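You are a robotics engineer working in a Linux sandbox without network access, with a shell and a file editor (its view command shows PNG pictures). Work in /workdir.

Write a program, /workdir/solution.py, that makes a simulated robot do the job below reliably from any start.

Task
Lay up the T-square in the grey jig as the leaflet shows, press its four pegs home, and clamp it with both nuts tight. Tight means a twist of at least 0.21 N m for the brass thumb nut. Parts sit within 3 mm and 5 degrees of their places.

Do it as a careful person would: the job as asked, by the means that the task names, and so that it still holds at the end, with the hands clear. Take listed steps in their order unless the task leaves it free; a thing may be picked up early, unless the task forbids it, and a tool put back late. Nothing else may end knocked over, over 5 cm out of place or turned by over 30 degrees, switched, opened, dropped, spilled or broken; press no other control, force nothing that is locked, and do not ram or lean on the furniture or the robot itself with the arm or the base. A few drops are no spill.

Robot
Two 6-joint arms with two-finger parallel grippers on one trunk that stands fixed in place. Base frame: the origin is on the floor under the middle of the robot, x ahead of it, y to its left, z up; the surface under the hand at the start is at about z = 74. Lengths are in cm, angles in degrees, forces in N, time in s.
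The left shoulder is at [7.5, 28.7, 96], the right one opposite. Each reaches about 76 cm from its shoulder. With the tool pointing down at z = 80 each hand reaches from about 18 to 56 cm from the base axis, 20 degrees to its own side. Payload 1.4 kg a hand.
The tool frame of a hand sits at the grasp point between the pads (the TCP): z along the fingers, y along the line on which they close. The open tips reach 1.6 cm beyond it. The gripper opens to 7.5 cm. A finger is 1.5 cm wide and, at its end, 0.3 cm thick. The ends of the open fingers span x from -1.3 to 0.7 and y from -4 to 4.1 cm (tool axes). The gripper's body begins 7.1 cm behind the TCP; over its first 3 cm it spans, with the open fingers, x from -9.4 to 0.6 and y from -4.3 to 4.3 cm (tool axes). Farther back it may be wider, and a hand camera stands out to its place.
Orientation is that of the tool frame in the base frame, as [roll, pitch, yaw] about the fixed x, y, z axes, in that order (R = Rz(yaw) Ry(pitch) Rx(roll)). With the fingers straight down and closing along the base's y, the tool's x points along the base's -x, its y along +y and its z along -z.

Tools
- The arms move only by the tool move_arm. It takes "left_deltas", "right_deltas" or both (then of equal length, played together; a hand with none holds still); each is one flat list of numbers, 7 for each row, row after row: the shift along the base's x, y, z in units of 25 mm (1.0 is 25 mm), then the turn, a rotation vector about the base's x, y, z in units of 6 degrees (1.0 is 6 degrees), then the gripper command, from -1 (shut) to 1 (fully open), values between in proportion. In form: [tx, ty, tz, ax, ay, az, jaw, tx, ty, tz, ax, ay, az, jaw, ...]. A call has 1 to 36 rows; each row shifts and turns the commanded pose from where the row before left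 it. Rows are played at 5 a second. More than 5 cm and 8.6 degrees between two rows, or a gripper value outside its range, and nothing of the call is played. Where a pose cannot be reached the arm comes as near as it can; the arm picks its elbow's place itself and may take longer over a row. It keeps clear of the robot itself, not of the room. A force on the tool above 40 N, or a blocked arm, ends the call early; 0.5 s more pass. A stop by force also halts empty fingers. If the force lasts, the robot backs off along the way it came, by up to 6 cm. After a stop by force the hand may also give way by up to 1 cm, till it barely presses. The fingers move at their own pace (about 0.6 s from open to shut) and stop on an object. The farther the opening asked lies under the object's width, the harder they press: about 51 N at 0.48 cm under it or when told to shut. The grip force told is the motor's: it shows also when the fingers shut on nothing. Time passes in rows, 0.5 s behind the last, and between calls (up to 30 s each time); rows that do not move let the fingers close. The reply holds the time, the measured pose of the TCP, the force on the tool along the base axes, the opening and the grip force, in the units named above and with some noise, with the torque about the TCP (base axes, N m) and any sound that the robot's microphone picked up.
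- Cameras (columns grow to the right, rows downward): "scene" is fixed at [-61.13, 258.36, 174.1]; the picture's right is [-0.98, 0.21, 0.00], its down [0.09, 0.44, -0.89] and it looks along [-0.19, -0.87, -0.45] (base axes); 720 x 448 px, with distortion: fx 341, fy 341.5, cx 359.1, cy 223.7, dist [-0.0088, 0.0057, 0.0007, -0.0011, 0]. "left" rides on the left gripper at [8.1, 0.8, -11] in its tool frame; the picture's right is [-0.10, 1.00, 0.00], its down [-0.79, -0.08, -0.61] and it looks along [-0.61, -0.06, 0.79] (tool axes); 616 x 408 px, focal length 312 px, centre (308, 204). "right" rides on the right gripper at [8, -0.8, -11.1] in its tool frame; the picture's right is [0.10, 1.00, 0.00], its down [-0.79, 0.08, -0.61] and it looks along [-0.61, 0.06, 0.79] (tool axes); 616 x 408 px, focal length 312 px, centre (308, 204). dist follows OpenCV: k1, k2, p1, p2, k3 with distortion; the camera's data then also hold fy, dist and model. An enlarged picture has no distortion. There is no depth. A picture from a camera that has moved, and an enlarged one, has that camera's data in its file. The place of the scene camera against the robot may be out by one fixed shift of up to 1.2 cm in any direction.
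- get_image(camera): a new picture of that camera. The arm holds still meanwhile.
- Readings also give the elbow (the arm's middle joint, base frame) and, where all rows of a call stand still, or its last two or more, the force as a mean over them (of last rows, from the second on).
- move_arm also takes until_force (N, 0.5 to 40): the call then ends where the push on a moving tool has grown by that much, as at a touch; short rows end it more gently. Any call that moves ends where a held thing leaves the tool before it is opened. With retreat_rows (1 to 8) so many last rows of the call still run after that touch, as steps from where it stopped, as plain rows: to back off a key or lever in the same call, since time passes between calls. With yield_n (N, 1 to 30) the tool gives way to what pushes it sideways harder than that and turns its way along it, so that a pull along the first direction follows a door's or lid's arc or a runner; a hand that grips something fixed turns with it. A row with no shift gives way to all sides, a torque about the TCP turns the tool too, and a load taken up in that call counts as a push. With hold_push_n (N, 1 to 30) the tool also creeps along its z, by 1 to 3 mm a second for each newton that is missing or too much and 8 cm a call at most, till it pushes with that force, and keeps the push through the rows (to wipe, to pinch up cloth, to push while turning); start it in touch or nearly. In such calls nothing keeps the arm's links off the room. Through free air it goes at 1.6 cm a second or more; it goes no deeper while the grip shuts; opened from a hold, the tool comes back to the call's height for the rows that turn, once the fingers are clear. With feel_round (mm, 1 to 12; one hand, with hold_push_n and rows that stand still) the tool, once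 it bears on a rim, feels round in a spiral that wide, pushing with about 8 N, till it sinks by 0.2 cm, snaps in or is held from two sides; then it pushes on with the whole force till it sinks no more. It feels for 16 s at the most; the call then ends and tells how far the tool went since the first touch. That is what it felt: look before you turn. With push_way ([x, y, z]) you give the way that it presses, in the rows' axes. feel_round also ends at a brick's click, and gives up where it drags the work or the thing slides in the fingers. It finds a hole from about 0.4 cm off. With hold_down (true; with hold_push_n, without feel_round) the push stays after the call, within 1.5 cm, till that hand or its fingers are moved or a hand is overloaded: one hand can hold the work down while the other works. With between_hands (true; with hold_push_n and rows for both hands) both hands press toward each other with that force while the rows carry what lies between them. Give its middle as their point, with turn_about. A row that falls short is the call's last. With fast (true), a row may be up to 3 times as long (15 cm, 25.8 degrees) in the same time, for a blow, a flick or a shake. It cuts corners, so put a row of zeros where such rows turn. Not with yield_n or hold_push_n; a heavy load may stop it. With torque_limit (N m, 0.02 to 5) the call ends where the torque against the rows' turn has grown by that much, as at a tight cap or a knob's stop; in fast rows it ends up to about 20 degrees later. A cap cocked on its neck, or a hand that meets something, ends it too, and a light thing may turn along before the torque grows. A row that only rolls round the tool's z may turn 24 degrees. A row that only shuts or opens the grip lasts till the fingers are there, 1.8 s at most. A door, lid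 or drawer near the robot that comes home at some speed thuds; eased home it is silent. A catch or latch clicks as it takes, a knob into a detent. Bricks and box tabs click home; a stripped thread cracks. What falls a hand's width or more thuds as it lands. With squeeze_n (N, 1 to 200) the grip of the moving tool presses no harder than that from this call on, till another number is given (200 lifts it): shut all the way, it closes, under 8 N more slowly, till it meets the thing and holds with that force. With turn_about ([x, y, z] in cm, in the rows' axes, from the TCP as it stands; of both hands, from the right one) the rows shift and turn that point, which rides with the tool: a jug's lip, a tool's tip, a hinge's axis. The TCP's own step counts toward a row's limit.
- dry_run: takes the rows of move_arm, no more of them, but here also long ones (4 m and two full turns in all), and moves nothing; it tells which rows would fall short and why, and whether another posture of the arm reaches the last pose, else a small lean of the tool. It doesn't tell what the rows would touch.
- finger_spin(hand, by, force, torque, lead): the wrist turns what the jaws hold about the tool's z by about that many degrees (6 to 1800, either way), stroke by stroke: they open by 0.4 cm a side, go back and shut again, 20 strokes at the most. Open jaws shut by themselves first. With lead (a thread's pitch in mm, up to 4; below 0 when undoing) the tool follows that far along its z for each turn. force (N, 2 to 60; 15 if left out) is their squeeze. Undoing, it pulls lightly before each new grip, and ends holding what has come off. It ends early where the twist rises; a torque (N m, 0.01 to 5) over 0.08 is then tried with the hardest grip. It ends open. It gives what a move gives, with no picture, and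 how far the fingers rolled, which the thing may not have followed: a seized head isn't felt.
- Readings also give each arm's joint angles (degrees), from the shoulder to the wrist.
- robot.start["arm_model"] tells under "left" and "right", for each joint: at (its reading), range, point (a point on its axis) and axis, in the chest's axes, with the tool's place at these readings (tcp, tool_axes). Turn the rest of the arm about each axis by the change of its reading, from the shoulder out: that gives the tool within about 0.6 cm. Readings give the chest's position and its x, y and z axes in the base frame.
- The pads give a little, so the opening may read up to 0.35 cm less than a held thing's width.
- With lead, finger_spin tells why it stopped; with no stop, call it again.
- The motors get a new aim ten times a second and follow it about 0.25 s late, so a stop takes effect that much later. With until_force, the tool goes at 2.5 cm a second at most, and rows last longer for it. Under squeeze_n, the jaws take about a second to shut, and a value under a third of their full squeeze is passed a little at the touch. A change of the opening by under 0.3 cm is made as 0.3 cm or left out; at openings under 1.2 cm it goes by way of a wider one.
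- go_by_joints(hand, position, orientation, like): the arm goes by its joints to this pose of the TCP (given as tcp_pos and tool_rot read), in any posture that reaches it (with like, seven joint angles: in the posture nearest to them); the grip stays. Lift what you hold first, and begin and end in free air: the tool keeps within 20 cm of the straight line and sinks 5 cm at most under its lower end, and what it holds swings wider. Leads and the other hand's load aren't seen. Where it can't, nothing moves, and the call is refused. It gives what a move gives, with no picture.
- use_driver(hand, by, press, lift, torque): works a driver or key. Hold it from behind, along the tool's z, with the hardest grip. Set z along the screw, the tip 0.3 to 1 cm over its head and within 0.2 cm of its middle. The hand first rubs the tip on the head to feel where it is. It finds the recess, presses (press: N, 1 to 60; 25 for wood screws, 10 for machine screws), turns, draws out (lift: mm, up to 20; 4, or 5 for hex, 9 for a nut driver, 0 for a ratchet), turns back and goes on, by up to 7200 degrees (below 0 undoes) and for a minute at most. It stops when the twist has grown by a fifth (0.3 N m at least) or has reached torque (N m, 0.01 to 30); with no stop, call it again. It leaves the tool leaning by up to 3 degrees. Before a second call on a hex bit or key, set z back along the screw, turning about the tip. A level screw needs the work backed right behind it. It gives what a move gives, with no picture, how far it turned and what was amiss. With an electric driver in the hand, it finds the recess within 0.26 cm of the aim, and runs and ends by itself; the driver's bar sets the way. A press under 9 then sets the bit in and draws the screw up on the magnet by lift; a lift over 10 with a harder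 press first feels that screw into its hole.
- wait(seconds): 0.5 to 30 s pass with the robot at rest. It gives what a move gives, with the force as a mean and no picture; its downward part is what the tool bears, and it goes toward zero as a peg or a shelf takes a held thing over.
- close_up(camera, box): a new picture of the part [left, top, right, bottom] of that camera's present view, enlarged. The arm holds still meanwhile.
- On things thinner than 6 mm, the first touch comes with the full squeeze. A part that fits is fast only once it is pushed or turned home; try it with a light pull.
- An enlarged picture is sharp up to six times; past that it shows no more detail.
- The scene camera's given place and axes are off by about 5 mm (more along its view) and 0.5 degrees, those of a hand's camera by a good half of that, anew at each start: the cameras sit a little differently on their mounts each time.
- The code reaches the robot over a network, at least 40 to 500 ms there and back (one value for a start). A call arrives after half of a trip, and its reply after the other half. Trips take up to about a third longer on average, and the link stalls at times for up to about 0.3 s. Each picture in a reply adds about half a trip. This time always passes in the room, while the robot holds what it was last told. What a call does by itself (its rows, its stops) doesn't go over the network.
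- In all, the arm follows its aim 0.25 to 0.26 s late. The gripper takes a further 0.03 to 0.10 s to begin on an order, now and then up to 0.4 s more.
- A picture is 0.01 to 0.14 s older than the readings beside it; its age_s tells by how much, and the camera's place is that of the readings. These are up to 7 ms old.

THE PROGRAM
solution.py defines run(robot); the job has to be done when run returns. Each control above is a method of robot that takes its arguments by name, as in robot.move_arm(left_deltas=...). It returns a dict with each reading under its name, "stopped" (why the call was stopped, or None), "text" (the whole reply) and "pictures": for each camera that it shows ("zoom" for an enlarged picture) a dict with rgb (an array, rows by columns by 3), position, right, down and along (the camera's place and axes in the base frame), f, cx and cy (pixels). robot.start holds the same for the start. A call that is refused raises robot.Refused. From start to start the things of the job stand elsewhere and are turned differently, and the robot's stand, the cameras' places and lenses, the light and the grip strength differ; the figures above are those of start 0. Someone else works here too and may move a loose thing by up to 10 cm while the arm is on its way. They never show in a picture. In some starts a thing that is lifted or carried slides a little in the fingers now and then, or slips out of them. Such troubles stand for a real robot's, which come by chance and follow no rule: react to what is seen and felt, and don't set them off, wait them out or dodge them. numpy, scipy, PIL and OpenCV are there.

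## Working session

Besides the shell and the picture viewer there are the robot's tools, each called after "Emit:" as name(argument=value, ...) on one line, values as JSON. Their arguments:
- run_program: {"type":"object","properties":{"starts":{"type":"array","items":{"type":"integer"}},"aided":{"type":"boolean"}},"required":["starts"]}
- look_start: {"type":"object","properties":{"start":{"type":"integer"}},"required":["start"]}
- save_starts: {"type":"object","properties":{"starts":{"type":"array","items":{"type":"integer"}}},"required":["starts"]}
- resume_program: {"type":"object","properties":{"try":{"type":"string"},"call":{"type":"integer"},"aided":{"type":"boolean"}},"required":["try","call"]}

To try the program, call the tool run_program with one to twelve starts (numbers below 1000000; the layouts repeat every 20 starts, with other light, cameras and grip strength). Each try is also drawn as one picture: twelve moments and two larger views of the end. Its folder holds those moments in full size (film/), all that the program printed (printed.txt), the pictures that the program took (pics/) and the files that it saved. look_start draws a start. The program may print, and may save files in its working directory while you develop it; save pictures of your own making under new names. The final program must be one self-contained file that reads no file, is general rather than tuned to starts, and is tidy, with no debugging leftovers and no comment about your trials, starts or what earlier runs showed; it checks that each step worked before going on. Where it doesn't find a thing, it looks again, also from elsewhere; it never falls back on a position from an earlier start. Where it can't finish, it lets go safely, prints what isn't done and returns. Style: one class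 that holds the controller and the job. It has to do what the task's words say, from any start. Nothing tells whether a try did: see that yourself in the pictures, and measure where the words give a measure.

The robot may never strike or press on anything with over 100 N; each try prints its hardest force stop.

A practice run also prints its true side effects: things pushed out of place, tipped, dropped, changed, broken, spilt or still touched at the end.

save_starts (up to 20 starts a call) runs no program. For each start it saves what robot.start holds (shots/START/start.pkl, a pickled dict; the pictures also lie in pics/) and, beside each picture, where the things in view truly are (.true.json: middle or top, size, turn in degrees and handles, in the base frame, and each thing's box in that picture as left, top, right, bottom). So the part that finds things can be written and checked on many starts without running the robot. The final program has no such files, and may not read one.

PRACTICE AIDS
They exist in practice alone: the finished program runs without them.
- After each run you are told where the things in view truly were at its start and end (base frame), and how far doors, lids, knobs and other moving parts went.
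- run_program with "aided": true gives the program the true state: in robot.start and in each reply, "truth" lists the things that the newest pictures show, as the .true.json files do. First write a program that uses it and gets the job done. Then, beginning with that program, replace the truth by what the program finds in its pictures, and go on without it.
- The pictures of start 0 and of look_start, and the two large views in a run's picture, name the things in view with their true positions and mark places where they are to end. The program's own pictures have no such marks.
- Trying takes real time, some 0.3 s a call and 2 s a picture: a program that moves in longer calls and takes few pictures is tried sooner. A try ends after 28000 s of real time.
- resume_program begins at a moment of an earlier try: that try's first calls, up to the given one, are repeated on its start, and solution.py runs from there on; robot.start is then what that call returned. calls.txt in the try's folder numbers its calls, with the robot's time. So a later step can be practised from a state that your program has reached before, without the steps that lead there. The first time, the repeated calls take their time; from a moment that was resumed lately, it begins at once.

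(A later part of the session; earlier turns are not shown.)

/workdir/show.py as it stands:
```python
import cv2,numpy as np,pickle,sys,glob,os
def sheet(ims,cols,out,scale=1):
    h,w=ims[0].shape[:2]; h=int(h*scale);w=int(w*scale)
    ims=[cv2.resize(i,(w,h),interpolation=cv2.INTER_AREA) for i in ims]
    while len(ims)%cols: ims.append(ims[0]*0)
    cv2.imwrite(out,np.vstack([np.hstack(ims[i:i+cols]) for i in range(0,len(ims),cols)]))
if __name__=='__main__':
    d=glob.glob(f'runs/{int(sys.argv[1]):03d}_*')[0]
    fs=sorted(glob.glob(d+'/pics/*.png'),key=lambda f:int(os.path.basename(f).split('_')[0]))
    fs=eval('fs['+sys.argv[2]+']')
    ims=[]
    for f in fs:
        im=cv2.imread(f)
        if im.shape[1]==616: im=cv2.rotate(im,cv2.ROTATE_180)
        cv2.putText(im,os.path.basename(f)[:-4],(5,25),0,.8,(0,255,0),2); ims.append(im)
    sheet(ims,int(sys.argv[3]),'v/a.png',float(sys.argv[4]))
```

```bash
cd /workdir && cat vs.py off.py; cat src/c_vision.py
```

```text
# python vs.py RUN n1,n2[:view] cols scale [raw]
from off import *
_sh={}
def shp(k):
    if k not in _sh: _sh[k]=jig_shape() if k=='jig' else socket_shape() if k=='socket' else make_part(k).shape
    return _sh[k]
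def loadsee(run,n):
    d=run if '_' in run else glob.glob(f'runs/{int(run):03d}_*')[0][5:]
    r=pickle.load(open(f'runs/{d}/see_{n:04d}.pkl','rb'))
    views=[]
    for b,f,c in r['views']:
        rgb=cv2.imdecode(b,1); v=make_view(dict(rgb=rgb,f=f,cx=c[0],cy=c[1])); v.rgb=rgb; views.append(v)
    shot=Record(camera=r['camera'],views=views,gripper=Record(shape=gripper_shape(round(r['width'],2)),pose=r['tool'],blur=.2))
    return r,shot
def overlay(shot,v,things,others,scale=1):
    im=cv2.resize((255*(v.rgb[:,:,::-1]/255.)**.75).astype('uint8'),None,fx=scale,fy=scale,interpolation=cv2.INTER_CUBIC)
    cols=((0,255,0),(255,0,255),(0,255,255),(255,255,0),(0,0,255))
    for i,t in enumerate(things):
        P,_=outline(t,shot.camera[:3,3],others); P=apply(inv(shot.camera),P)
        for a,b in pixels(v,P[P[:,2]>1]):
            if abs(a)+abs(b)<3000: cv2.circle(im,(int(((a+.5)*scale-.5)*16),int(((b+.5)*scale-.5)*16)),14,cols[i%5],-1,cv2.LINE_AA,4)
    return cv2.rotate(im,cv2.ROTATE_180)
if __name__=='__main__':
    ims=[];sc=float(sys.argv[4])
    for a in sys.argv[2].split(','):
        n,_,vi=a.partition(':'); r,shot=loadsee(sys.argv[1],int(n))
        scene=[Record(kind=k,shape=shp(k),pose=p) for k,p in r['fits'][-1]['scene']]; th=[]
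        for f in r['fits']:
            for i in f['things']:
                scene[i].pose=r['camera']@inv(f.get('camera',r['camera']))@(np.eye(4) if f['move'] is None else f['move'])@f['scene'][i][1]; th.append(scene[i])
        scene+=[Record(shape=gripper_shape(round(w,2)),pose=p) for w,p in f.get('grippers',[])]
        for k in ([int(c) for c in vi] if vi else range(len(shot.views))):
            im=overlay(shot,shot.views[k],th if len(sys.argv)<6 else [],scene+[shot.gripper],sc); cv2.putText(im,f'{n}:{k}',(5,20),0,.6,(0,255,0),2); ims.append(im)
    sheet(ims,int(sys.argv[3]),'v/a.png',1)
import pickle,glob,sys,time
exec(compile(''.join(open(f).read() for f in sorted(glob.glob('/workdir/src/[a-h]_*.py'))),'all','exec'))
from show import sheet
np.set_printoptions(precision=2,suppress=True,linewidth=170)
DEG=np.array([1,1,1,57.3,57.3,57.3])
def load(fn):
    n,st=pickle.load(open(fn,'rb')); s=TSquareJob.__new__(TSquareJob); vars(s).update(st); return s
def part_of(s,k,i=0): return [p for p in s.parts if p.kind==k][i]

# ---------------------------------------------------------------- seeing
# A thing is a record with a shape and a pose. A shot is a record with a camera's pose and its
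# views: the whole picture first, then any enlarged parts of it.

def make_view(picture):
    """A picture as brightness and two colour contrasts, all logarithmic, with its lens."""
    red, green, blue = np.log(picture["rgb"].astype(np.float32) + 25).transpose(2, 0, 1)
    colour = cv2.GaussianBlur(np.dstack([1.5 * (red - blue), 0.9 * (red + blue - 2 * green)]), (0, 0), 0.8)
    return Record(image=np.dstack([(red + green + blue) / 3, colour]), focal=picture["f"],
                  centre=np.array([picture["cx"], picture["cy"]]))


def camera_of(picture):
    axes = np.array([picture["right"], picture["down"], picture["along"]]).T
    return pose(picture["position"], Rotation.from_matrix(axes).as_matrix())


def pixels(view, points):
    return view.centre + view.focal * points[..., :2] / np.maximum(points[..., 2:], 0.5)


def in_frame(view, where, margin=4):
    return ((where > margin) & (where < np.array(view.image.shape[1::-1]) - 1 - margin)).all(-1)


def sample(image, where):
    flat_list = where.reshape(-1, 2).astype(np.float32)
    padded = np.pad(flat_list, ((0, -len(flat_list) % 1024), (0, 0))).reshape(-1, 1024, 2)
    values = cv2.remap(image, padded, None, cv2.INTER_LINEAR)
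    return values.reshape(-1, *image.shape[2:])[:len(flat_list)].reshape(where.shape[:-1] + image.shape[2:])


def hidden(thing, eye, points, grow=-0.02):
    """Which points lie behind or in the thing, grown by so much, as seen from eye."""
    local = apply(inv(thing.pose), np.vstack([eye, points]))
    covered = np.zeros(len(points), bool)
    for _, planes in thing.shape.solids:
        heights = local @ planes[:, :3].T + planes[:, 3] - grow
        a, b = heights[0], heights[1:]
        crossing = a / np.where(np.abs(a - b) < 1e-9, 1e-9, a - b)
        enters = np.where((a > 0) & (b <= 0), crossing, 0).max(1)
        leaves = np.where((a <= 0) & (b > 0), crossing, 1).min(1)
        covered |= (enters < leaves) & ~((a > 0) & (b > 0)).any(1)
    return covered


def outline(thing, eye, others=()):
    """The places and directions of the thing's edge points that can be seen from eye."""
    rows, axes = thing.shape.edges, thing.pose[:3, :3]
    points, along = apply(thing.pose, rows[:, :3]), rows[:, 3:6] @ axes.T
    back = unit(eye - points)
    facing = np.maximum((back @ axes * rows[:, 6:9]).sum(1), (back @ axes * rows[:, 9:12]).sum(1))
    points = points + unit(np.cross(along, back)) * rows[:, 12:]
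    seen = (facing > 0.08) | (rows[:, 12] > 0)
    seen[seen] = ~hidden(thing, eye, points[seen])
    for other in others:
        if other is not thing and seen.any():
            seen[seen] = ~hidden(other, eye, points[seen], getattr(other, "blur", -0.02))
    return points[seen], along[seen]


def find_edges(view, where, along, reach):
    """How far across each expected edge the likeliest real one lies (pixels), and how sure that is."""
    across = along[:, ::-1] * (-1, 1)
    steps = span(np.ceil(2.5 * reach + 3), 0.5)
    spots = where[:, None] + steps[:, None] * across[:, None]
    shade = sum(sample(view.image, spots + k * along[:, None]) for k in (-1.5, 0, 1.5)) / 3
    slope = norm(shade[:, 5:-3] + shade[:, 6:-2] + shade[:, 7:-1] / 2
                 - shade[:, 3:-5] - shade[:, 2:-6] - shade[:, 1:-7] / 2, axis=2) / 2.5
    left, middle, right, steps = slope[:, :-2], slope[:, 1:-1], slope[:, 2:], steps[5:-5]
    sure = ((middle >= left) & (middle > right)) * middle ** 2 / (middle ** 2 + 0.08 ** 2)
    sure = sure * np.exp(-0.5 * (steps / reach) ** 2)
    best = np.arange(len(where)), (sure * np.sqrt(middle)).argmax(1)
    between = np.clip(0.5 * (left - right) / np.minimum(left - 2 * middle + right, -1e-9), -0.5, 0.5)
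    return steps[best[1]] + 0.5 * between[best], sure[best]


def align(shots, things, others, pivot, spread, reaches, start=np.eye(4)):
    """The move of the things, as one body, that lays their edges on those in the shots.

    The move is expected to be within spread (three shifts, three turns) in the pivot's frame.
    reaches gives each round's search distance in pixels. Returns the move, the share of edge
    points that were met, and the move's covariance in the pivot's frame.
    """
    prior = np.diag(1 / np.r_[spread[:3], np.radians(spread[3:])] ** 2)
    seen = []
    for shot in shots:
        eye = apply(inv(start), shot.camera[:3, 3])
        screens = [placed(other, inv(start) @ other.pose) for other in others if not any(other is thing for thing in things)]
        points, along = map(np.vstack, zip(*[outline(thing, eye, screens + list(things)) for thing in things]))
        seen.append((shot, apply(inv(pivot), points), along @ pivot[:3, :3]))
    move = inv(pivot) @ start @ pivot
    for reach in reaches:
        normal, pull, met = prior.copy(), -prior @ untwist(move), [np.zeros(5)]
        for shot, points, along in seen:
            to_camera = inv(shot.camera) @ pivot @ move
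            ahead, tangent = apply(to_camera, points), along @ to_camera[:3, :3].T
            left_over = ahead[:, 2] > 2
            for view in shot.views[::-1]:
                where = pixels(view, ahead)
                use = left_over & in_frame(view, where)
                left_over = left_over & ~use
                if not use.any():
                    continue
                ray, depth = ahead[use, :2] / ahead[use, 2:], ahead[use, 2:]
                way = unit(tangent[use, :2] - ray * tangent[use, 2:])
                miss, sure = find_edges(view, where[use], way, reach * (view.focal / shot.views[0].focal) ** 0.5)
                across = way[:, ::-1] * (-1, 1)
                rate = view.focal / depth * np.c_[across, -(across * ray).sum(1)] @ to_camera[:3, :3]
                rate = np.c_[rate, np.cross(points[use], rate)]
                normal += rate.T @ (rate * sure[:, None]) / 4
                pull += rate.T @ (sure * miss) / 4
                met.append(sure)
        move = move @ twist(np.linalg.solve(normal, pull))
    return pivot @ move @ inv(pivot), np.concatenate(met).mean(), inv(normal)


def cover(shot, view, things):
    """The part of the view that these things fill, as a mask."""
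    mask = np.zeros(view.image.shape[:2], np.uint8)
    for thing in things:
        for corners, _ in thing.shape.solids:
            ahead = apply(inv(shot.camera) @ thing.pose, corners)
            if ahead[:, 2].max() > 2:
                cv2.fillConvexPoly(mask, cv2.convexHull(pixels(view, ahead).round().astype(np.int32)), 1)
    return cv2.dilate(mask, np.ones((7, 7), np.uint8)) > 0


def edge_field(view, masked, blur):
    """Edge strength times the cosine and sine of twice the edge's angle, for each pixel."""
    image = cv2.GaussianBlur(view.image, (0, 0), 0.7)
    dx, dy = cv2.Sobel(image, cv2.CV_32F, 1, 0) / 4, cv2.Sobel(image, cv2.CV_32F, 0, 1) / 4
    xx, xy, yy = (dx * dx).sum(2), (dx * dy).sum(2), (dy * dy).sum(2)
    field = np.dstack([yy - xx, -2 * xy]) / (xx + yy + 0.15 ** 2)[..., None] * ~masked[..., None]
    return cv2.GaussianBlur(field.astype(np.float32), (0, 0), blur)


def scan(shot, view, field, points, along, shifts):
    """How well edge points agree with an edge field after each of these shifts."""
    axes = shot.camera[:3, :3]
    ahead = (apply(inv(shot.camera), points)[:, None] + shifts @ axes).astype(np.float32)
    tangent = (along @ axes).astype(np.float32)[:, None]
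    ray = ahead[..., :2] / np.maximum(ahead[..., 2:], 0.5)
    u, v = (tangent[..., :2] - ray * tangent[..., 2:]).transpose(2, 0, 1)
    found = sample(field, view.centre.astype(np.float32) + np.float32(view.focal) * ray)
    return ((found[..., 0] * (u * u - v * v) + found[..., 1] * 2 * u * v) / (u * u + v * v + 1e-6)).mean(0)


def thin(points, along, count):
    keep = np.unique(np.linspace(0, len(points) - 1, count).astype(int)) if len(points) else []
    return points[keep], along[keep]


def jig_by_colour(shot, screens, floor):
    """Rough poses of the jig, from its blue fences and grey plate among the warm wood."""
    view = shot.views[0]
    warmth, free = view.image[..., 1], ~cover(shot, view, screens)
    grey = np.median(np.append(warmth[free & (warmth < 0.35)], 0))
    blue = (1 + np.tanh((grey - 0.3 - warmth) / 0.08)) * free
    cool = np.tanh((grey + 0.3 - warmth) / 0.15) * free
    fences = [grid((-8.04, 8.04), HEAD + span(2.4, 0.8), (3.2, 4.2)), grid((-6.8, 6.8), HEAD + span(2.3, 2.3)[::2], (3.2, 4.2)),
              grid((-0.5, 0.5), [HEAD + 2.3], (3.2, 4.2)), grid((-2.34, 2.34), TAIL + span(1, 1), (3.2, 4.2))]
    border = [grid((-10.6, 10.6), span(15, 3), [PLATE]), grid(span(9, 3), (-15.2, 15.2), [PLATE])]
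    around = [grid((-13, 13), span(15, 3), [PLATE]), grid(span(9, 3), (-17.6, 17.6), [PLATE]),
              grid(span(4, 1), [HEAD], [BED]), grid(span(1, 1), [TAIL], [3.55])]
    tests = [(blue, np.vstack(fences)), (cool, np.vstack(border)), (-cool, np.vstack(around))]

    def scores(tests, poses, blur):
        to_camera = inv(shot.camera) @ poses
        return sum(sample(cv2.GaussianBlur(image.astype(np.float32), (0, 0), blur), pixels(
            view, points @ to_camera[:, :3, :3].transpose(0, 2, 1) + to_camera[:, None, :3, 3])).mean(1)
            for image, points in tests)

    def stack(places, turns):
        poses = np.tile(np.eye(4), (len(places), 1, 1))
        poses[:, :3, 3], poses[:, :3, :3] = places, Rotation.from_rotvec(turns).as_matrix()
        return poses

    tries = grid(np.arange(34, 76, 1.5), span(36, 1.5), [floor], [0], [0], np.radians(np.arange(0, 360, 10)))
    wide = [(cv2.dilate(blue, np.ones((13, 13))), tests[0][1])] + tests[1:]
    marks = np.concatenate([scores(wide, stack(part[:, :3], part[:, 3:]), 5) for part in np.array_split(tries, 10)])
    rough, random = [], np.random.default_rng(0)
    for _ in range(3):
        best = tries[marks.argmax()]
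        marks[(norm(tries[:, :2] - best[:2], axis=1) < 5) & (np.cos(tries[:, 5] - best[5]) > 0.9)] = -9
        base, mean, scatter = twist(best), np.zeros(6), np.diag([1.5, 1.5, 1.5, 0.06, 0.06, 0.1]) ** 2
        for blur in np.geomspace(6, 1.5, 14):
            draws = random.multivariate_normal(mean, 1.5 * scatter, 400)
            merit = scores(tests, base @ stack(draws[:, :3], draws[:, 3:]), blur) - 0.02 * norm(draws[:, 2:5] / (2, 0.08, 0.08), axis=1) ** 2
            elite = draws[np.argsort(merit)[-60:]]
            mean, scatter = elite.mean(0), np.cov(elite.T)
        rough.append(base @ twist(mean))
    return rough



def from_above(shots, screens, plane, xs, ys):
    """The edges (as complex numbers) and the dark spots on a plane, merged from all shots."""
    points = apply(plane, grid(xs, ys, [0])).reshape(len(xs), len(ys), 3).transpose(1, 0, 2)
    edges, spots, weights = 0, 0, 1e-3
    for shot in shots:
        view, ahead = shot.views[0], apply(inv(shot.camera), points)
        where = pixels(view, ahead)
        taken = sample(cover(shot, view, [shot.gripper] + screens).astype(np.float32), where) > 0
        free = in_frame(view, where) & (ahead[..., 2] > 2) & ~taken
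        image = sample(cv2.GaussianBlur(view.image, (0, 0), 0.7), where)
        dip = cv2.GaussianBlur(image[..., 0], (0, 0), 4.5) - cv2.GaussianBlur(image[..., 0], (0, 0), 1.5)
        weight = free * (shot.camera[2, 3] - plane[2, 3]) / (ahead ** 2).sum(2)
        edges = edges + weight * (edge_field(Record(image=image), ~free, 1.2) @ (1, 1j))
        spots, weights = spots + weight * np.tanh(dip / 0.3), weights + weight
    return edges / weights, cv2.dilate(spots / weights, np.ones((3, 3)))


def search(shots, screens, thing, plane, area, count):
    """The likeliest poses, each with its merit, of a thing that lies on an area of a plane."""
    cell, top = 0.15, thing.size[2]
    xs, ys = (np.arange(low, high, cell) for low, high in area)
    edges, spots = from_above(shots, screens, plane @ shift(z=top), xs, ys)
    size = [fft.next_fast_len(n) for n in edges.shape]
    edges, spots = fft.fft2(edges.astype(np.complex64), size), fft.fft2(spots.astype(np.complex64), size)
    rows = thing.shape.edges[np.abs(thing.shape.edges[:, 2] - top) < 0.01]
    rows = rows[(rows[:, 8] < 0.5) | (rows[:, 11] < 0.5)]
    across = np.abs(rows[:, 4]) > 0.7
    share = np.where(across, 0.35 / across.sum(), 0.65 / (~across).sum())
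    best, best_yaw = np.full(size, -1.0), np.zeros(size)
    for yaw in np.arange(0, thing.period, np.degrees(0.5 / thing.size[0])):
        spin, stamps = np.exp(1j * np.radians(yaw)), np.zeros((2, *size), np.complex64)
        marks = [(rows[:, :2], share * (spin * (rows[:, 3:5] @ (1, 1j))) ** 2),
                 (np.reshape(thing.holes, (-1, 2)), 0.5 / max(len(thing.holes), 1))]
        for stamp, (places, values) in zip(stamps, marks):
            places = spin * (places @ (1, 1j)) / cell
            np.add.at(stamp, (np.rint(places.imag).astype(int) % size[0], np.rint(places.real).astype(int) % size[1]), values)
        stamps = fft.fft2(stamps).conj()
        score = fft.ifft2(edges * stamps[0] + spots * stamps[1]).real
        best_yaw[score > best], best = yaw, np.maximum(score, best)
    best, found = best[:len(ys), :len(xs)], []
    for _ in range(count):
        i, j = np.unravel_index(best.argmax(), best.shape)
        found.append((best[i, j], plane @ flat(xs[j], ys[i], 0, best_yaw[i, j])))
        best[np.hypot(*np.meshgrid(xs - xs[j], ys - ys[i])) < 0.8 * thing.size[1]] = -1
    return found


def search_pegs(shots, screens, level, area, count):
    """The likeliest places of upright pegs: a warm stripe over the shaded face of a socket."""
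    places = grid(*(np.arange(low, high, 0.2) for low, high in area), [level])
    total, weights = 0, 4e-4
    for shot in shots:
        view, back = shot.views[0], shot.camera[:3, 3] - places
        toward = unit(back * (1, 1, 0))
        image = np.dstack([cv2.GaussianBlur(view.image[..., :2], (0, 0), 0.8), ~cover(shot, view, [shot.gripper] + screens)])

        def at(nearer, aside, up):
            spots = places + nearer * toward + aside * np.cross(Z, toward) + up * Z
            return sample(image, pixels(view, apply(inv(shot.camera), spots))).T

        face, peg = (at(1, -0.4, 0.5) + at(1, 0.4, 0.5)) / 2, (at(0, 0, 2.1) + at(0, 0, 2.6)) / 2
        around = [at(2.1, 0, 0), at(0.8, -2.1, 0.5), at(0.8, 2.1, 0.5), (at(0.3, -0.7, 1) + at(0.3, 0.7, 1)) / 2]
        beside = [at(0, -0.9, 2.4), at(0, 0.9, 2.4), at(0, 0, 4.4)]
        weight = np.min([face, peg, *around, *beside], axis=0)[2] * (apply(inv(shot.camera), places)[:, 2] > 2) / (back ** 2).sum(1)
        total = total + weight * (np.tanh((np.min(around, axis=0) - face)[0] / 0.25)
                                  + np.tanh((peg - np.max(beside, axis=0))[1] / 0.15))
        weights = weights + weight
    score, found = total / weights, []
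    for _ in range(count):
        found.append((score.max(), pose(places[score.argmax()])))
        score[norm(places - places[score.argmax()], axis=1) < 2] = -2
    return found


def redness(shots, points):
    """How bright and warm these points are in the shots that show them."""
    values = []
    for shot in shots:
        view = shot.views[0]
        where = pixels(view, apply(inv(shot.camera), points))
        seen = in_frame(view, where) & ~hidden(shot.gripper, shot.camera[:3, 3], points)
        values += list(sample(view.image, where)[seen] @ (1, 1, 1))
    return np.median(values)
```

```bash
cd /workdir && cat src/a_geom.py src/b_shapes.py; ls runs/048_start22/ runs/048_start22/pics | head -80
```

```text
"""Lays up the T-square in its jig, presses the four pegs home and clamps it with both nuts.

Lengths are in cm and angles in degrees, except inside twists (radians). A pose is a 4 x 4 matrix.
"""
import contextlib
import functools
import itertools
from types import SimpleNamespace as Record

import cv2
import numpy as np
from numpy.linalg import inv, norm
from scipy import fft
from scipy.optimize import least_squares
from scipy.spatial import ConvexHull
from scipy.spatial.transform import Rotation

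X, Y, Z = np.eye(3)


# ---------------------------------------------------------------- poses

def pose(place=(0, 0, 0), axes=np.eye(3)):
    matrix = np.eye(4)
    matrix[:3, :3], matrix[:3, 3] = axes, place
    return matrix


def twist(vector):
    """The pose made of a shift and a rotation vector."""
    return pose(vector[:3], cv2.Rodrigues(np.array(vector[3:], float))[0])


def untwist(matrix):
    return np.r_[matrix[:3, 3], Rotation.from_matrix(matrix[:3, :3]).as_rotvec()]


def shift(x=0.0, y=0.0, z=0.0):
    return pose((x, y, z))


def turn(axis, degrees):
    return twist(np.r_[0, 0, 0, axis * np.radians(degrees)])


def flat(x, y, z, yaw=0.0):
    return shift(x, y, z) @ turn(Z, yaw)


def pointing(place, heading, tilt):
    """A tool at this place, its fingers raised from straight down by tilt toward heading."""
    return flat(*place, heading) @ turn(Y, 180 - tilt)


def tipped(place, heading, tilt):
    """As pointing, but with the lowest corner of the finger tips at this place."""
    return pointing(place, heading, tilt) @ shift(-0.66, 0, -1.6)


def levelled(matrix):
    return flat(*matrix[:3, 3], yaw_of(matrix))


def apply(matrix, points):
    return np.asarray(points, float) @ matrix[:3, :3].T + matrix[:3, 3]


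def gap(goal, start):
    """The shift and the rotation vector, in base axes, that lead from one pose to another."""
    return np.r_[goal[:3, 3] - start[:3, 3], untwist(goal @ inv(start))[3:]]


def yaw_of(matrix):
    return np.degrees(np.arctan2(matrix[1, 0] - matrix[0, 1], matrix[0, 0] + matrix[1, 1]))


def lean_of(matrix):
    return np.degrees(np.arccos(np.clip(matrix[2, 2], -1, 1)))


def wrap(degrees, period=360):
    return (degrees + period / 2) % period - period / 2


def unit(vectors):
    return vectors / (norm(vectors, axis=-1, keepdims=True) + 1e-12)


def grid(*axes):
    return np.stack(np.meshgrid(*axes, indexing="ij"), -1).reshape(-1, len(axes))


def span(reach, step):
    count = int(round(reach / step))
    return np.arange(-count, count + 1) * step


# ---------------------------------------------------------------- shapes
# A shape is a set of convex solids, which hide what lies behind them, and of edge points. An edge
# point is a row: place, direction, the normals of its two faces, and a radius. A radius above
# zero marks the outline of a round rod, which depends on where it is seen from.

def solid(corners):
    corners = np.array(corners, float).reshape(-1, 3)
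    planes = np.unique(ConvexHull(corners).equations.round(6), axis=0)
    return Record(solids=[(corners, planes)], edges=np.zeros((0, 13)))


def join(*shapes):
    return Record(solids=[one for shape in shapes for one in shape.solids],
                  edges=np.vstack([shape.edges for shape in shapes]))


def line(start, end, face_a, face_b, step):
    start, end = np.array(start, float), np.array(end, float)
    count = int(round(norm(end - start) / step))
    rows = [np.r_[start + (end - start) * (i + 0.5) / count, unit(end - start), face_a, face_b, 0]
            for i in range(count)]
    return Record(solids=[], edges=np.array(rows).reshape(-1, 13))


def prism(rings, step, uprights=True):
    """A convex solid through level rings of corners, lowest first, each counter-clockwise."""
    rings = np.array(rings, float)
    ahead = np.roll(rings, -1, 1)
    sides = unit(np.cross((ahead - rings)[:-1], np.diff(rings, axis=0)))
    faces = [[-Z] * rings.shape[1], *sides, [Z] * rings.shape[1]]
    parts = [solid(rings)]
    for k, i in np.ndindex(rings.shape[:2]):
        parts.append(line(rings[k, i], ahead[k, i], faces[k][i], faces[k + 1][i], step))
        if uprights and k < len(sides):
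            parts.append(line(rings[k, i], rings[k + 1, i], sides[k, i - 1], sides[k, i], step))
    return join(*parts)


def block(xs, ys, zs, step, bevel=0.0):
    (x0, x1), (y0, y1) = sorted(xs), sorted(ys)
    levels = [(zs[0], 0), (zs[1] - 1.5 * bevel, 0)] + [(zs[1], bevel)] * (bevel > 0)
    return prism([[(x0 + b, y0 + b, z), (x1 - b, y0 + b, z), (x1 - b, y1 - b, z), (x0 + b, y1 - b, z)]
                  for z, b in levels], step)


def ring(x, y, z, radius, count):
    angles = np.arange(count) * 2 * np.pi / count
    return np.c_[x + radius * np.cos(angles), y + radius * np.sin(angles), np.full(count, z)]


def rim(x, y, z, radius, count=14, face=Z):
    """A level circle, such as the mouth of a hole."""
    along = np.cross(Z, ring(0, 0, 0, 1, count))
    faces = np.tile(np.r_[face, face, 0], (count, 1))
    return Record(solids=[], edges=np.c_[ring(x, y, z, radius, count), along, faces])


def rod(x, y, zs, radius, step):
    """An upright round rod."""
    rows = [np.r_[x, y, z, side * Z, np.zeros(6), radius]
            for z in np.arange(zs[0] + step / 2, zs[1], step) for side in (1, -1)]
    body = solid([ring(x, y, z, 0.98 * radius, 12) for z in zs])
    return Record(solids=body.solids, edges=np.array(rows))


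def cone(zs, radii):
    """A short round taper, with its two rims."""
    return prism([ring(0, 0, z, radius, 14) for z, radius in zip(zs, radii)], 0.13, uprights=False)


def strip(length, width, height, holes, radius):
    """A drilled strip of wood along x, with its origin in the middle of its underside."""
    body = block((-length / 2, length / 2), (-width / 2, width / 2), (0, height), 0.3)
    return join(body, *[rim(x, y, height, r) for (x, y), r in zip(holes, np.resize(radius, len(holes)))])


# The jig's origin is under the middle of its plate; x runs along the head, y from tail to head.
PLATE, BED, FENCE, STACK = 1.8, 2.6, 4.4, 4.65
HEAD, TAIL, STUD, STUD_TOP = 11.5, -12.0, 9.8, 7.1
BORES = (-4.75, -1.05, 1.05, 4.75)
TABLE, BOARD, BATTEN = 74.0, 0.9, 0.9
PEG_HOME, NUT_START, NUT_HOME, PITCH = 2.85, 6.55, 5.85, 0.125


def jig_shape():
    up = (PLATE, FENCE)
    parts = [block((-11.4, 11.4), (-16, 16), (0, PLATE), 0.8),
             block((-7.64, 7.64), (HEAD - 1.5, HEAD + 1.5), (PLATE, BED), 0.5),
             block((-0.9, 0.9), (HEAD + 1.94, HEAD + 2.74), up, 0.3, 0.15),
             block((-1.9, 1.9), (TAIL - 1.5, TAIL + 1.5), (PLATE, 3.55), 0.4)]
    for a in (1, -1):
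        parts += [block((a * 7.64, a * 8.44), (HEAD - 2.74, HEAD + 2.74), up, 0.3, 0.15),
                  block((a * 6.2, a * 7.64), (HEAD + 1.94, HEAD + 2.74), up, 0.3, 0.15),
                  block((a * 6.2, a * 7.64), (HEAD - 1.94, HEAD - 2.74), up, 0.3, 0.15),
                  block((a * 1.94, a * 2.74), (TAIL - 1.5, TAIL + 1.5), up, 0.3, 0.15),
                  rod(a * STUD, HEAD, (PLATE, STUD_TOP - 0.15), 0.39, 0.25),
                  rim(a * STUD, HEAD, STUD_TOP, 0.3, 10)]
    return join(*parts)


def make_part(kind):
    """A loose part: its shape, size, holes, and the turn after which it looks the same."""
    bores = [(x, 0) for x in BORES]
    size, holes, period = {
        "dark cheek": ((15.2, 3.8, 0.95), bores, 180), "red cheek": ((15.2, 3.8, 0.6), bores, 180),
        "stem": ((28, 3.8, 0.5), [(12.1, 1.05), (12.1, -1.05)], 360), "filler": ((5.7, 3.8, 0.5), [(0, 0)], 180),
        "bar": ((22.4, 3, 1.2), bores + [(-STUD, 0), (STUD, 0)], 180),
        "peg": ((0.8, 0.8, 2.9), [], 15), "nut": ((2.9, 2.9, 1.5), [(0, 0)], 30)}[kind]
    if kind == "peg":
        shape = join(rod(0, 0, (0.25, 2.65), 0.403, 0.1), cone((0, 0.25), (0.28, 0.4)), cone((2.65, 2.9), (0.4, 0.28)))
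        shape.edges = shape.edges[(shape.edges[:, 12] > 0) | (np.abs(shape.edges[:, 2] - 1.45) > 1.3)]
    elif kind == "nut":
        head = [apply(turn(Z, 15), ring(0, 0, z, 1.5, 12)) for z in (0.5, 1.5)]
        shape = join(prism(head, 0.26, uprights=False), rim(0, 0, 1.5, 0.425), rod(0, 0, (0, 0.5), 0.8, 0.17))
    else:
        shape = strip(*size, holes, [0.555] * 4 + [0.46] * 2 if kind == "bar" else 0.415)
    if kind == "stem":
        shape = join(shape, *[line((-14, y, 0.5), (14, y, 0.5), Z, Z, 0.3) for y in (-1.65, 1.65)])
    return Record(kind=kind, shape=shape, size=size, holes=holes, period=period,
                  pose=None, seat=None, home=None, lost=False, turned=0.0)


def socket_shape():
    """The little block that a peg stands in."""
    return join(block((-0.95, 0.95), (-0.95, 0.95), (0, 1), 0.15), rim(0, 0, 1, 0.44))


def finger_edges(width):
    """The finger edges that a hand's own camera sees, in the tool frame."""
    parts = []
    for a in (1, -1):
        y = a * width / 2
        for start, end, step in [((0.47, y, 1.6), (-0.46, y, 1.6), 0.12),
                                 ((-0.75, y, 1.4), (-3.03, y + a * 0.07, -1.4), 0.18),
                                 ((0.68, y + a * 0.337, 1.3), (0.885, y + a * 0.615, -1.09), 0.2),
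                                 ((0.92, y + a * 0.696, -1.52), (1.132, y + a * 1.564, -4), 0.11),
                                 ((0.656, y + a * 0.03, 1.6), (0.656, y + a * 0.13, 1.6), 0.05)]:
            parts.append(line(start, end, X, X, step))
    return join(*parts)


@functools.lru_cache(64)
def gripper_shape(width, camera=False):
    """The fingers, the gripper's body and, if asked for, the camera, in the tool frame."""
    parts = [block((-9.4, 0.6), (-4.6, 4.6), (-12, -7.1), 3)]
    if camera:
        housing = [(-13, 0.6, 8.6), (-11.3, 0.6, 10), (-9.1, 8.2, 8.3)]
        parts.append(prism([[(back, -2.2, z), (front, -2.2, z), (front, 2.2, z), (back, 2.2, z)] for z, back, front in housing], 1))
    cuts = [(-6, -6.9, 1.3, 2.5), (-4, -5.2, 1.15, 1.6), (-1.4, -3.05, 0.92, 0.65), (1.6, -0.6, 0.66, 0.3)]
    for a in (1, -1):
        rings = []
        for z, back, front, thick in cuts:
            low, high = sorted((a * width / 2, a * (width / 2 + thick)))
            rings.append([(back, low, z), (front, low, z), (front, high, z), (back, high, z)])
        parts += [prism(rings[:3], 1), prism(rings[2:], 0.4)]
    return join(*parts)


def apart(first, second):
    """Roughly how far two things are from touching; below zero if they overlap."""
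    def reach(one, other):
        points = np.vstack([one.shape.edges[:, :3]] + [corners for corners, _ in one.shape.solids])
        points = apply(inv(other.pose) @ one.pose, points)
        return min((points @ planes[:, :3].T + planes[:, 3]).max(1).min() for _, planes in other.shape.solids)

    boxes = [apply(one.pose, np.vstack([corners for corners, _ in one.shape.solids])) for one in (first, second)]
    rough = max((boxes[0].min(0) - boxes[1].max(0)).max(), (boxes[1].min(0) - boxes[0].max(0)).max())
    return rough if rough > 2 else min(reach(first, second), reach(second, first))


def placed(thing, where):
    return Record(**{**vars(thing), "pose": where})


def box_of(part, grow=0.0):
    """The corners of the box round a part."""
    length, width, height = part.size
    return apply(part.pose, grid((-length / 2 - grow, length / 2 + grow), (-width / 2 - grow, width / 2 + grow), (0, height)))
runs/048_start22/:
calls.txt
ck_00.pkl
ck_01.pkl
ck_02.pkl
ck_03.pkl
ck_04.pkl
ck_05.pkl
ck_06.pkl
film
film.png
log.txt
pics
printed.txt
see_0053.pkl
see_0057.pkl
see_0065.pkl
see_0071.pkl
see_0074.pkl
see_0077.pkl
see_0082.pkl
see_0091.pkl
see_0098.pkl
see_0102.pkl
see_0106.pkl
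see_0112.pkl
see_0117.pkl
see_0180.pkl
see_0184.pkl
see_0192.pkl
solution.py

runs/048_start22/pics:
000_left.json
000_left.png
000_right.json
000_right.png
000_scene.json
000_scene.png
001_zoom.json
001_zoom.png
002_zoom.json
002_zoom.png
003_zoom.json
003_zoom.png
004_zoom.json
004_zoom.png
006_left.json
006_left.png
009_left.json
009_left.png
011_left.json
011_left.png
014_left.json
014_left.png
017_left.json
017_left.png
021_right.json
021_right.png
023_right.json
023_right.png
026_right.json
026_right.png
028_right.json
028_right.png
031_right.json
031_right.png
037_left.json
037_left.png
040_left.json
040_left.png
042_left.json
042_left.png
045_left.json
045_left.png
047_left.json
047_left.png
051_right.json
051_right.png
054_right.json
```

```bash
cd /workdir && python vs.py 048_start22 57,117,184 2 1.2 && cp v/a.png v/b.png; cat show.py
```

```text
import cv2,numpy as np,pickle,sys,glob,os
def sheet(ims,cols,out,scale=1):
    h,w=ims[0].shape[:2]; h=int(h*scale);w=int(w*scale)
    ims=[cv2.resize(i,(w,h),interpolation=cv2.INTER_AREA) for i in ims]
    while len(ims)%cols: ims.append(ims[0]*0)
    cv2.imwrite(out,np.vstack([np.hstack(ims[i:i+cols]) for i in range(0,len(ims),cols)]))
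if __name__=='__main__':
    d=glob.glob(f'runs/{int(sys.argv[1]):03d}_*')[0]
    fs=sorted(glob.glob(d+'/pics/*.png'),key=lambda f:int(os.path.basename(f).split('_')[0]))
    fs=eval('fs['+sys.argv[2]+']')
    ims=[]
    for f in fs:
        im=cv2.imread(f)
        if im.shape[1]==616: im=cv2.rotate(im,cv2.ROTATE_180)
        cv2.putText(im,os.path.basename(f)[:-4],(5,25),0,.8,(0,255,0),2); ims.append(im)
    sheet(ims,int(sys.argv[3]),'v/a.png',float(sys.argv[4]))
```

View /workdir/v/b.png

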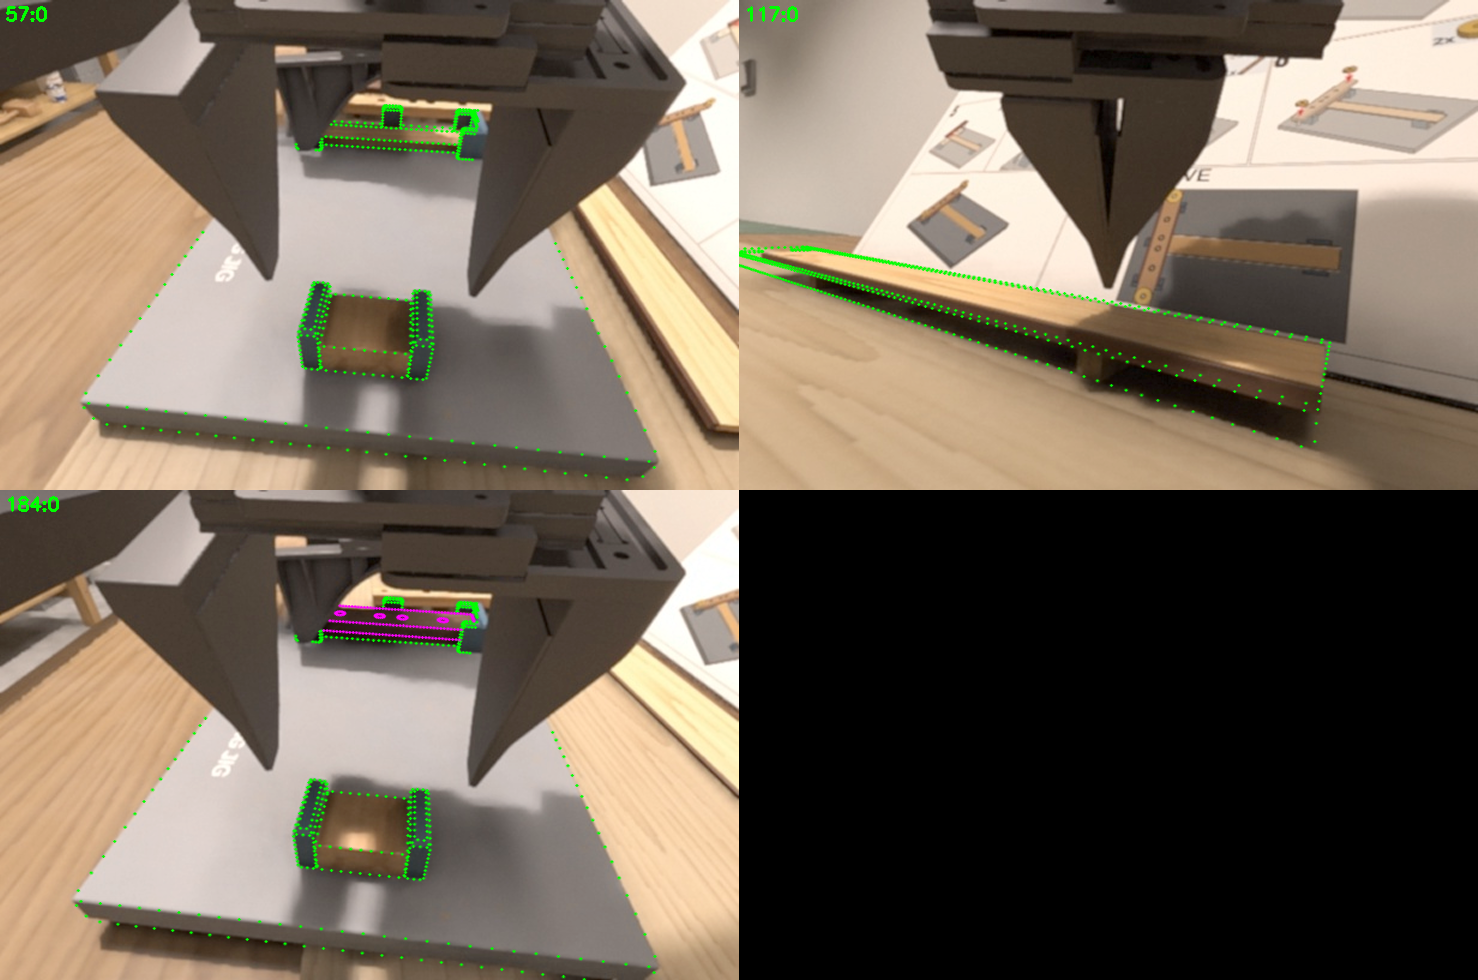

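```bash
cd /workdir && python - <<'E'
import cv2,glob,os
from show import sheet
fs=sorted(glob.glob('runs/048_start22/pics/*.png'))
print([os.path.basename(f) for f in fs][-40:])
ims=[]
for f in [f for f in fs if 'right' in f and 130<int(os.path.basename(f)[:3])<160][:6]:
    im=cv2.rotate(cv2.imread(f),cv2.ROTATE_180); cv2.putText(im,os.path.basename(f),(5,25),0,.8,(0,255,0),2); ims.append(im)
sheet(ims,2,'v/a.png',1)
E
```

```text
['091_left.png', '092_zoom.png', '095_left.png', '099_left.png', '100_zoom.png', '101_zoom.png', '109_left.png', '110_zoom.png', '111_zoom.png', '117_left.png', '118_zoom.png', '119_zoom.png', '121_left.png', '122_zoom.png', '123_zoom.png', '126_left.png', '127_zoom.png', '128_zoom.png', '132_left.png', '133_zoom.png', '134_zoom.png', '140_right.png', '147_right.png', '151_right.png', '154_right.png', '160_right.png', '163_right.png', '167_right.png', '173_right.png', '176_right.png', '180_right.png', '185_right.png', '189_right.png', '192_right.png', '198_right.png', '201_right.png', '204_right.png', '212_left.png', '217_right.png', '225_left.png']
```

View /workdir/v/a.png

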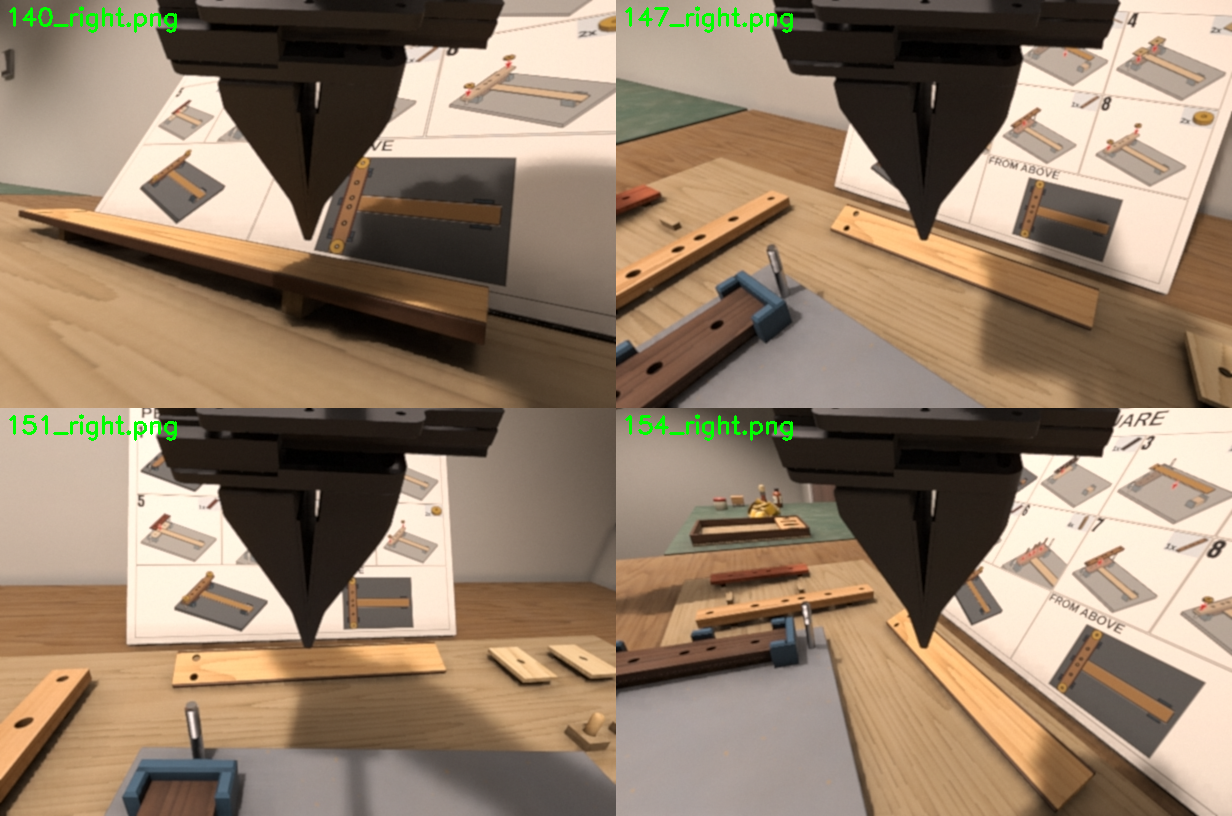

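```bash
cd /workdir && sed -n '/STEP 3 /,$p' runs/048_start23/log.txt | cut -c1-170 | grep -v "jig 0\." | head -110; echo ------; sed -n '/STEP 3 /,$p' runs/048_start28/log.txt | cut -c1-200| head -50
```

```text
## STEP 3 lay the stem cpu 21 real 14:42:41 rss 196
  grip stem -6.94 right [-13.     0.     0.05] 38 at [71.1  -7.35 75.8 ] 89
   see [106] r stem 0.81/2 [ 0.21 -0.73  0.22 -1.31 -0.28  0.4 ]
  seek stem [69.67 -6.84 75.64] 74.4 -> [69.73 -6.8  75.59] 73.6 3.2
  rake calls 101-112 25s
  grip stem -0.75 right [-13.     0.     0.05] 38 at [69.73 -6.8  75.59] 74
  seek stem [68.17 -6.17 75.58] 62.1 -> [68.45 -6.53 75.57] 65.6 3.2
  rake calls 112-121 20s
  grip stem 0.86 right [-13.     0.     0.05] 38 at [68.45 -6.53 75.57] 66
  grip stem 0.86 right [-13.     0.     0.05] 38 at [68.45 -6.53 75.57] 66
   see [125] r stem 0.93/2 [-0.18  0.01  0.11  0.6   0.7  -0.6 ]
   see [128] r stem 0.90/2 [ 0.2   0.22 -0.03  0.37  0.05  0.14]
   [stop] 137 stopped in row 7 (right hand): the held thing left the tool; the commanded pose is now the measured one
!! MISHAP 138 RuntimeError('a move ended early: stopped in row 7 (right hand): the held thing left the tool; the commanded pose is now the measured one') ['lay_stem', 'la
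  seek stem [68.25 -6.66 78.06] 64.1 -> [68.87 -5.69 75.16] 63.1 0.2
  grip stem 0.8 right [-13.     0.     0.05] 38 at [68.87 -5.69 75.16] 63
  grip stem 0.8 right [-13.     0.     0.05] 38 at [68.87 -5.69 75.16] 63
   see [148] r stem 0.84/2 [-0.85  0.3   0.5   0.49 -2.08  1.57]
   see [151] r stem 0.87/2 [ 0.52 -0.01  0.01  0.21 -0.23 -0.07]
   see [158] r stem 0.88/2 [-0.22  0.    0.1  -0.48 -0.15 -0.61]
  pick calls 144-158 22s
   see [163] r stem 0.91/2 [ 0.82  0.   -0.62 -0.31 -0.1   0.19]
   see [172] r stem 0.91/2 [ 0.   -0.   -0.   -0.    0.09  0.05]
  line_up calls 158-172 19s 1.6215473471728483
   see [177] r stem 0.92/2 [ 0.   -0.   -0.    0.05 -0.   -0.01]
  off_seat stem [0.16 0.05] [-0.15  0.03  0.05 -0.25 -0.08 -0.13]
   see [183] r stem 0.90/2 [-0.05  0.02 -0.03 -0.   -0.   -0.06]
  off_seat stem [ 0.06 -0.03] [-0.05  0.02 -0.03 -0.   -0.   -0.06]
  IN stem [-0.02 -2.65  3.55] 89.94 [-0.01  9.35  3.55]
== checkpoint 04 call 183 t 292.3
## STEP 4 push the stem to its stop cpu 37 real 14:46:25 rss 196
  IN stem [-0.02 -0.6   3.55] 89.94 [-0.01 11.4   3.55]
   see [193] r stem 0.91/2 [ 0.04  0.05 -0.01  0.01  0.    0.14]
  IN stem [-0.07 -0.56  3.55] 90.09 [-0.09 11.44  3.55]
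== checkpoint 05 call 193 t 310.9
## STEP 5 lay the far filler cpu 37 real 14:46:45 rss 196
  IN stem [ 0.   -0.6   3.55] 90.0 [ 0.   11.4   3.55]
   see [203] r stem 0.91/2 [-0.12  0.33 -0.01  0.    0.    1.33]
  IN stem [-0.33 -0.72  3.55] 91.33 [-0.61 11.28  3.55]
  grip filler 0.72 right [-0.2   0.    0.04] 38 at [ 67.5  -29.85  75.8 ] 0
   see [207] r filler 0.72/6 [ 0.3   0.02  0.3   0.03 -0.29 -0.66]
   see [210] r filler 0.74/2 [-0.09  0.11 -0.15 -0.25  0.07 -0.14]
   see [215] r filler 0.77/2 [-0.09 -0.    0.02 -0.06  0.06  0.06]
  pick calls 203-215 18s
   see [220] r filler 0.80/2 [ 0.01  0.01 -0.06 -0.11 -0.02  0.03]
   see [224] r filler 0.78/2 [ 0.    0.01 -0.01 -0.05 -0.04 -0.1 ]
   see [232] r filler 0.81/2 [-0.   -0.    0.01  0.01  0.04  0.07]
  line_up calls 215-232 21s 1.0439720200086369
   see [237] r filler 0.81/2 [ 0.04 -0.   -0.05  0.17 -0.24 -0.09]
  off_seat filler [0.06 0.22] [ 0.05  0.03  0.2   0.28 -0.48 -0.28]
!! MISHAP 237 RuntimeError('the filler does not lie flat in its place') ['lay_filler', 'lay', 'insert']
   see [245] r filler 0.80/2 [-0.04 -0.    0.05 -0.11  0.17  0.12]
   see [258] r filler 0.77/2 [ 0.    0.   -0.01 -0.04 -0.12 -0.12]
   see [264] r filler 0.81/2 [ 0.   -0.    0.01  0.01  0.14  0.05]
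  line_up calls 240-264 30s 1.0287452279345293
   see [269] r filler 0.82/2 [ 0.04  0.   -0.05  0.2  -0.43 -0.16]
  off_seat filler [0.07 0.22] [ 0.04  0.05  0.2  -0.11 -0.46 -0.22]
!! MISHAP 269 RuntimeError('the filler does not lie flat in its place') ['lay_filler', 'lay', 'insert']
   see [277] r filler 0.81/2 [-0.04  0.    0.05 -0.15  0.23  0.15]
   see [283] r filler 0.81/2 [ 0.   -0.   -0.   -0.04  0.04  0.02]
   see [288] r filler 0.81/2 [ 0.    0.   -0.01  0.11 -0.07 -0.09]
  line_up calls 272-288 14s 1.0140280429595643
   see [293] r filler 0.83/2 [ 0.03 -0.   -0.04 -0.05 -0.22  0.07]
  off_seat filler [0.05 0.22] [-0.02  0.03  0.2   0.15 -0.38 -0.3 ]
!! MISHAP 293 RuntimeError('the filler does not lie flat in its place') ['lay_filler', 'lay', 'insert']
   see [301] r filler 0.81/2 [-0.04  0.    0.05 -0.01  0.18  0.01]
   see [307] r filler 0.80/2 [ 0.   -0.   -0.01  0.07 -0.03 -0.05]
  line_up calls 296-307 9s 0.9700200519166516
   see [312] r filler 0.79/2 [ 0.06 -0.   -0.07  0.15 -0.25 -0.05]
  off_seat filler [0.04 0.22] [-0.    0.03  0.21 -0.43 -0.23 -0.16]
!! MISHAP 312 RuntimeError('the filler does not lie flat in its place') ['lay_filler', 'lay', 'insert']
   see [320] r filler 0.80/2 [-0.06  0.    0.08 -0.21  0.23  0.12]
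   see [327] r filler 0.81/2 [ 0.   -0.   -0.   -0.06  0.04 -0.01]
   see [331] r filler 0.80/2 [ 0.   -0.   -0.01  0.06 -0.02 -0.04]
  line_up calls 315-331 14s 1.0904367301405082
   see [336] r filler 0.79/2 [ 0.05 -0.   -0.07  0.18 -0.2  -0.07]
  off_seat filler [0.06 0.23] [-0.05  0.03  0.22 -0.04  0.19  0.17]
!! MISHAP 336 RuntimeError('the filler does not lie flat in its place') ['lay_filler', 'lay', 'insert']
== checkpoint 06 call 336 t 479.6
## STEP 6 put down what the hands hold cpu 44 real 14:51:23 rss 196
== checkpoint 07 call 347 t 502.7
## STEP 7 slide the jig back cpu 45 real 14:51:54 rss 196
  slide_jig calls 347-362 25s
  jig [54.6  -7.12 75.01] -0.8 goal [54.59 -7.14 74.9 ] -0.7
== checkpoint 08 call 362 t 527.8
## STEP 8 take the hands away cpu 46 real 14:52:36 rss 196
## END 370 543.9 46.232939759
------
## STEP 3 lay the stem cpu 20 real 14:42:12 rss 196
  grip stem -4.69 right [-13.     0.     0.05] 38 at [69.9  -7.95 75.8 ] 89
   see [100] r stem 0.58/6 [ 0.47  0.55  0.78 -1.33  0.17 -0.69]
   [stop] 103 stopped in row 8 (right hand): the arm was blocked; the commanded pose is now the measured one
!! MISHAP 104 RuntimeError('a move ended early: stopped in row 8 (right hand): the arm was blocked; the commanded pose is now the measured one') ['lay_stem', 'g', 'rake', 'travel', 'play']
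   [stop] 107 stopped in row 6 (right hand): the arm was blocked (hand on something outside); the commanded pose is now the measured one
   [stop] 111 stopped in row 6 (right hand): the arm was blocked (hand on something outside); the commanded pose is now the measured one
   [stop] 115 stopped in row 6 (right hand): the arm was blocked (hand on something outside); the commanded pose is now the measured one
   [stop] 119 stopped in row 6 (right hand): the arm was blocked (hand on something outside); the commanded pose is now the measured one
== checkpoint 04 call 120 t 186.8
## STEP 4 put down what the hands hold cpu 22 real 14:43:24 rss 196
   [stop] 123 stopped in row 6 (right hand): the arm was blocked (hand on something outside); the commanded pose is now the measured one
!! MISHAP 124 RuntimeError('a move ended early: stopped in row 6 (right hand): the arm was blocked (hand on something outside); the commanded pose is now the measured one') ['clear_hands', 'regroup', 
== checkpoint 05 call 132 t 204.3
## STEP 5 slide the jig back cpu 22 real 14:43:59 rss 196
   see [135] l jig 0.81/2 [-0.33 -0.19 -0.17  0.04  0.19 -0.89]
   see [139] r jig 0.60/6 [0.02 0.02 0.04 0.27 0.34 0.1 ]
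   see [147] l jig 0.80/2 [-0.13 -0.04  0.11 -0.34 -0.42 -0.23]
  slide_jig calls 132-147 25s
  jig [53.22 -7.61 75.01] -1.5 goal [53.36 -7.55 74.9 ] -1.3
== checkpoint 06 call 147 t 229.1
## STEP 6 take the hands away cpu 23 real 14:44:41 rss 196
## END 155 244.6 23.210505763
```

```bash
cd /workdir && python vs.py 048_start23 232,237,203 2 1.2 && cp v/a.png v/b.png; python vs.py 048_start28 100 1 1.5; cp v/a.png v/c.png; grep -n "" runs/048_start28/calls.txt | sed -n '95,125p' | cut -c1-220
```

```text
95:95 144.2 s close_up
96:96 148.3 s move_arm
97:97 149.2 s go_by_joints
98:98 154.4 s move_arm
99:99 155.3 s go_by_joints
100:100 155.5 s get_image
101:101 158.0 s move_arm
102:102 162.7 s move_arm
103:103 165.6 s move_arm
104:104 166.4 s go_by_joints
105:105 167.3 s go_by_joints
106:106 168.2 s go_by_joints
107:107 170.6 s move_arm
108:108 171.5 s go_by_joints
109:109 172.4 s go_by_joints
110:110 173.3 s go_by_joints
111:111 175.7 s move_arm
112:112 176.6 s go_by_joints
113:113 177.5 s go_by_joints
114:114 178.4 s go_by_joints
115:115 180.8 s move_arm
116:116 181.7 s go_by_joints
117:117 182.6 s go_by_joints
118:118 183.4 s go_by_joints
119:119 185.9 s move_arm
120:120 186.8 s go_by_joints
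121:121 187.7 s go_by_joints
122:122 188.6 s go_by_joints
123:123 191.0 s move_arm
124:124 191.9 s go_by_joints
125:125 192.8 s go_by_joints
```

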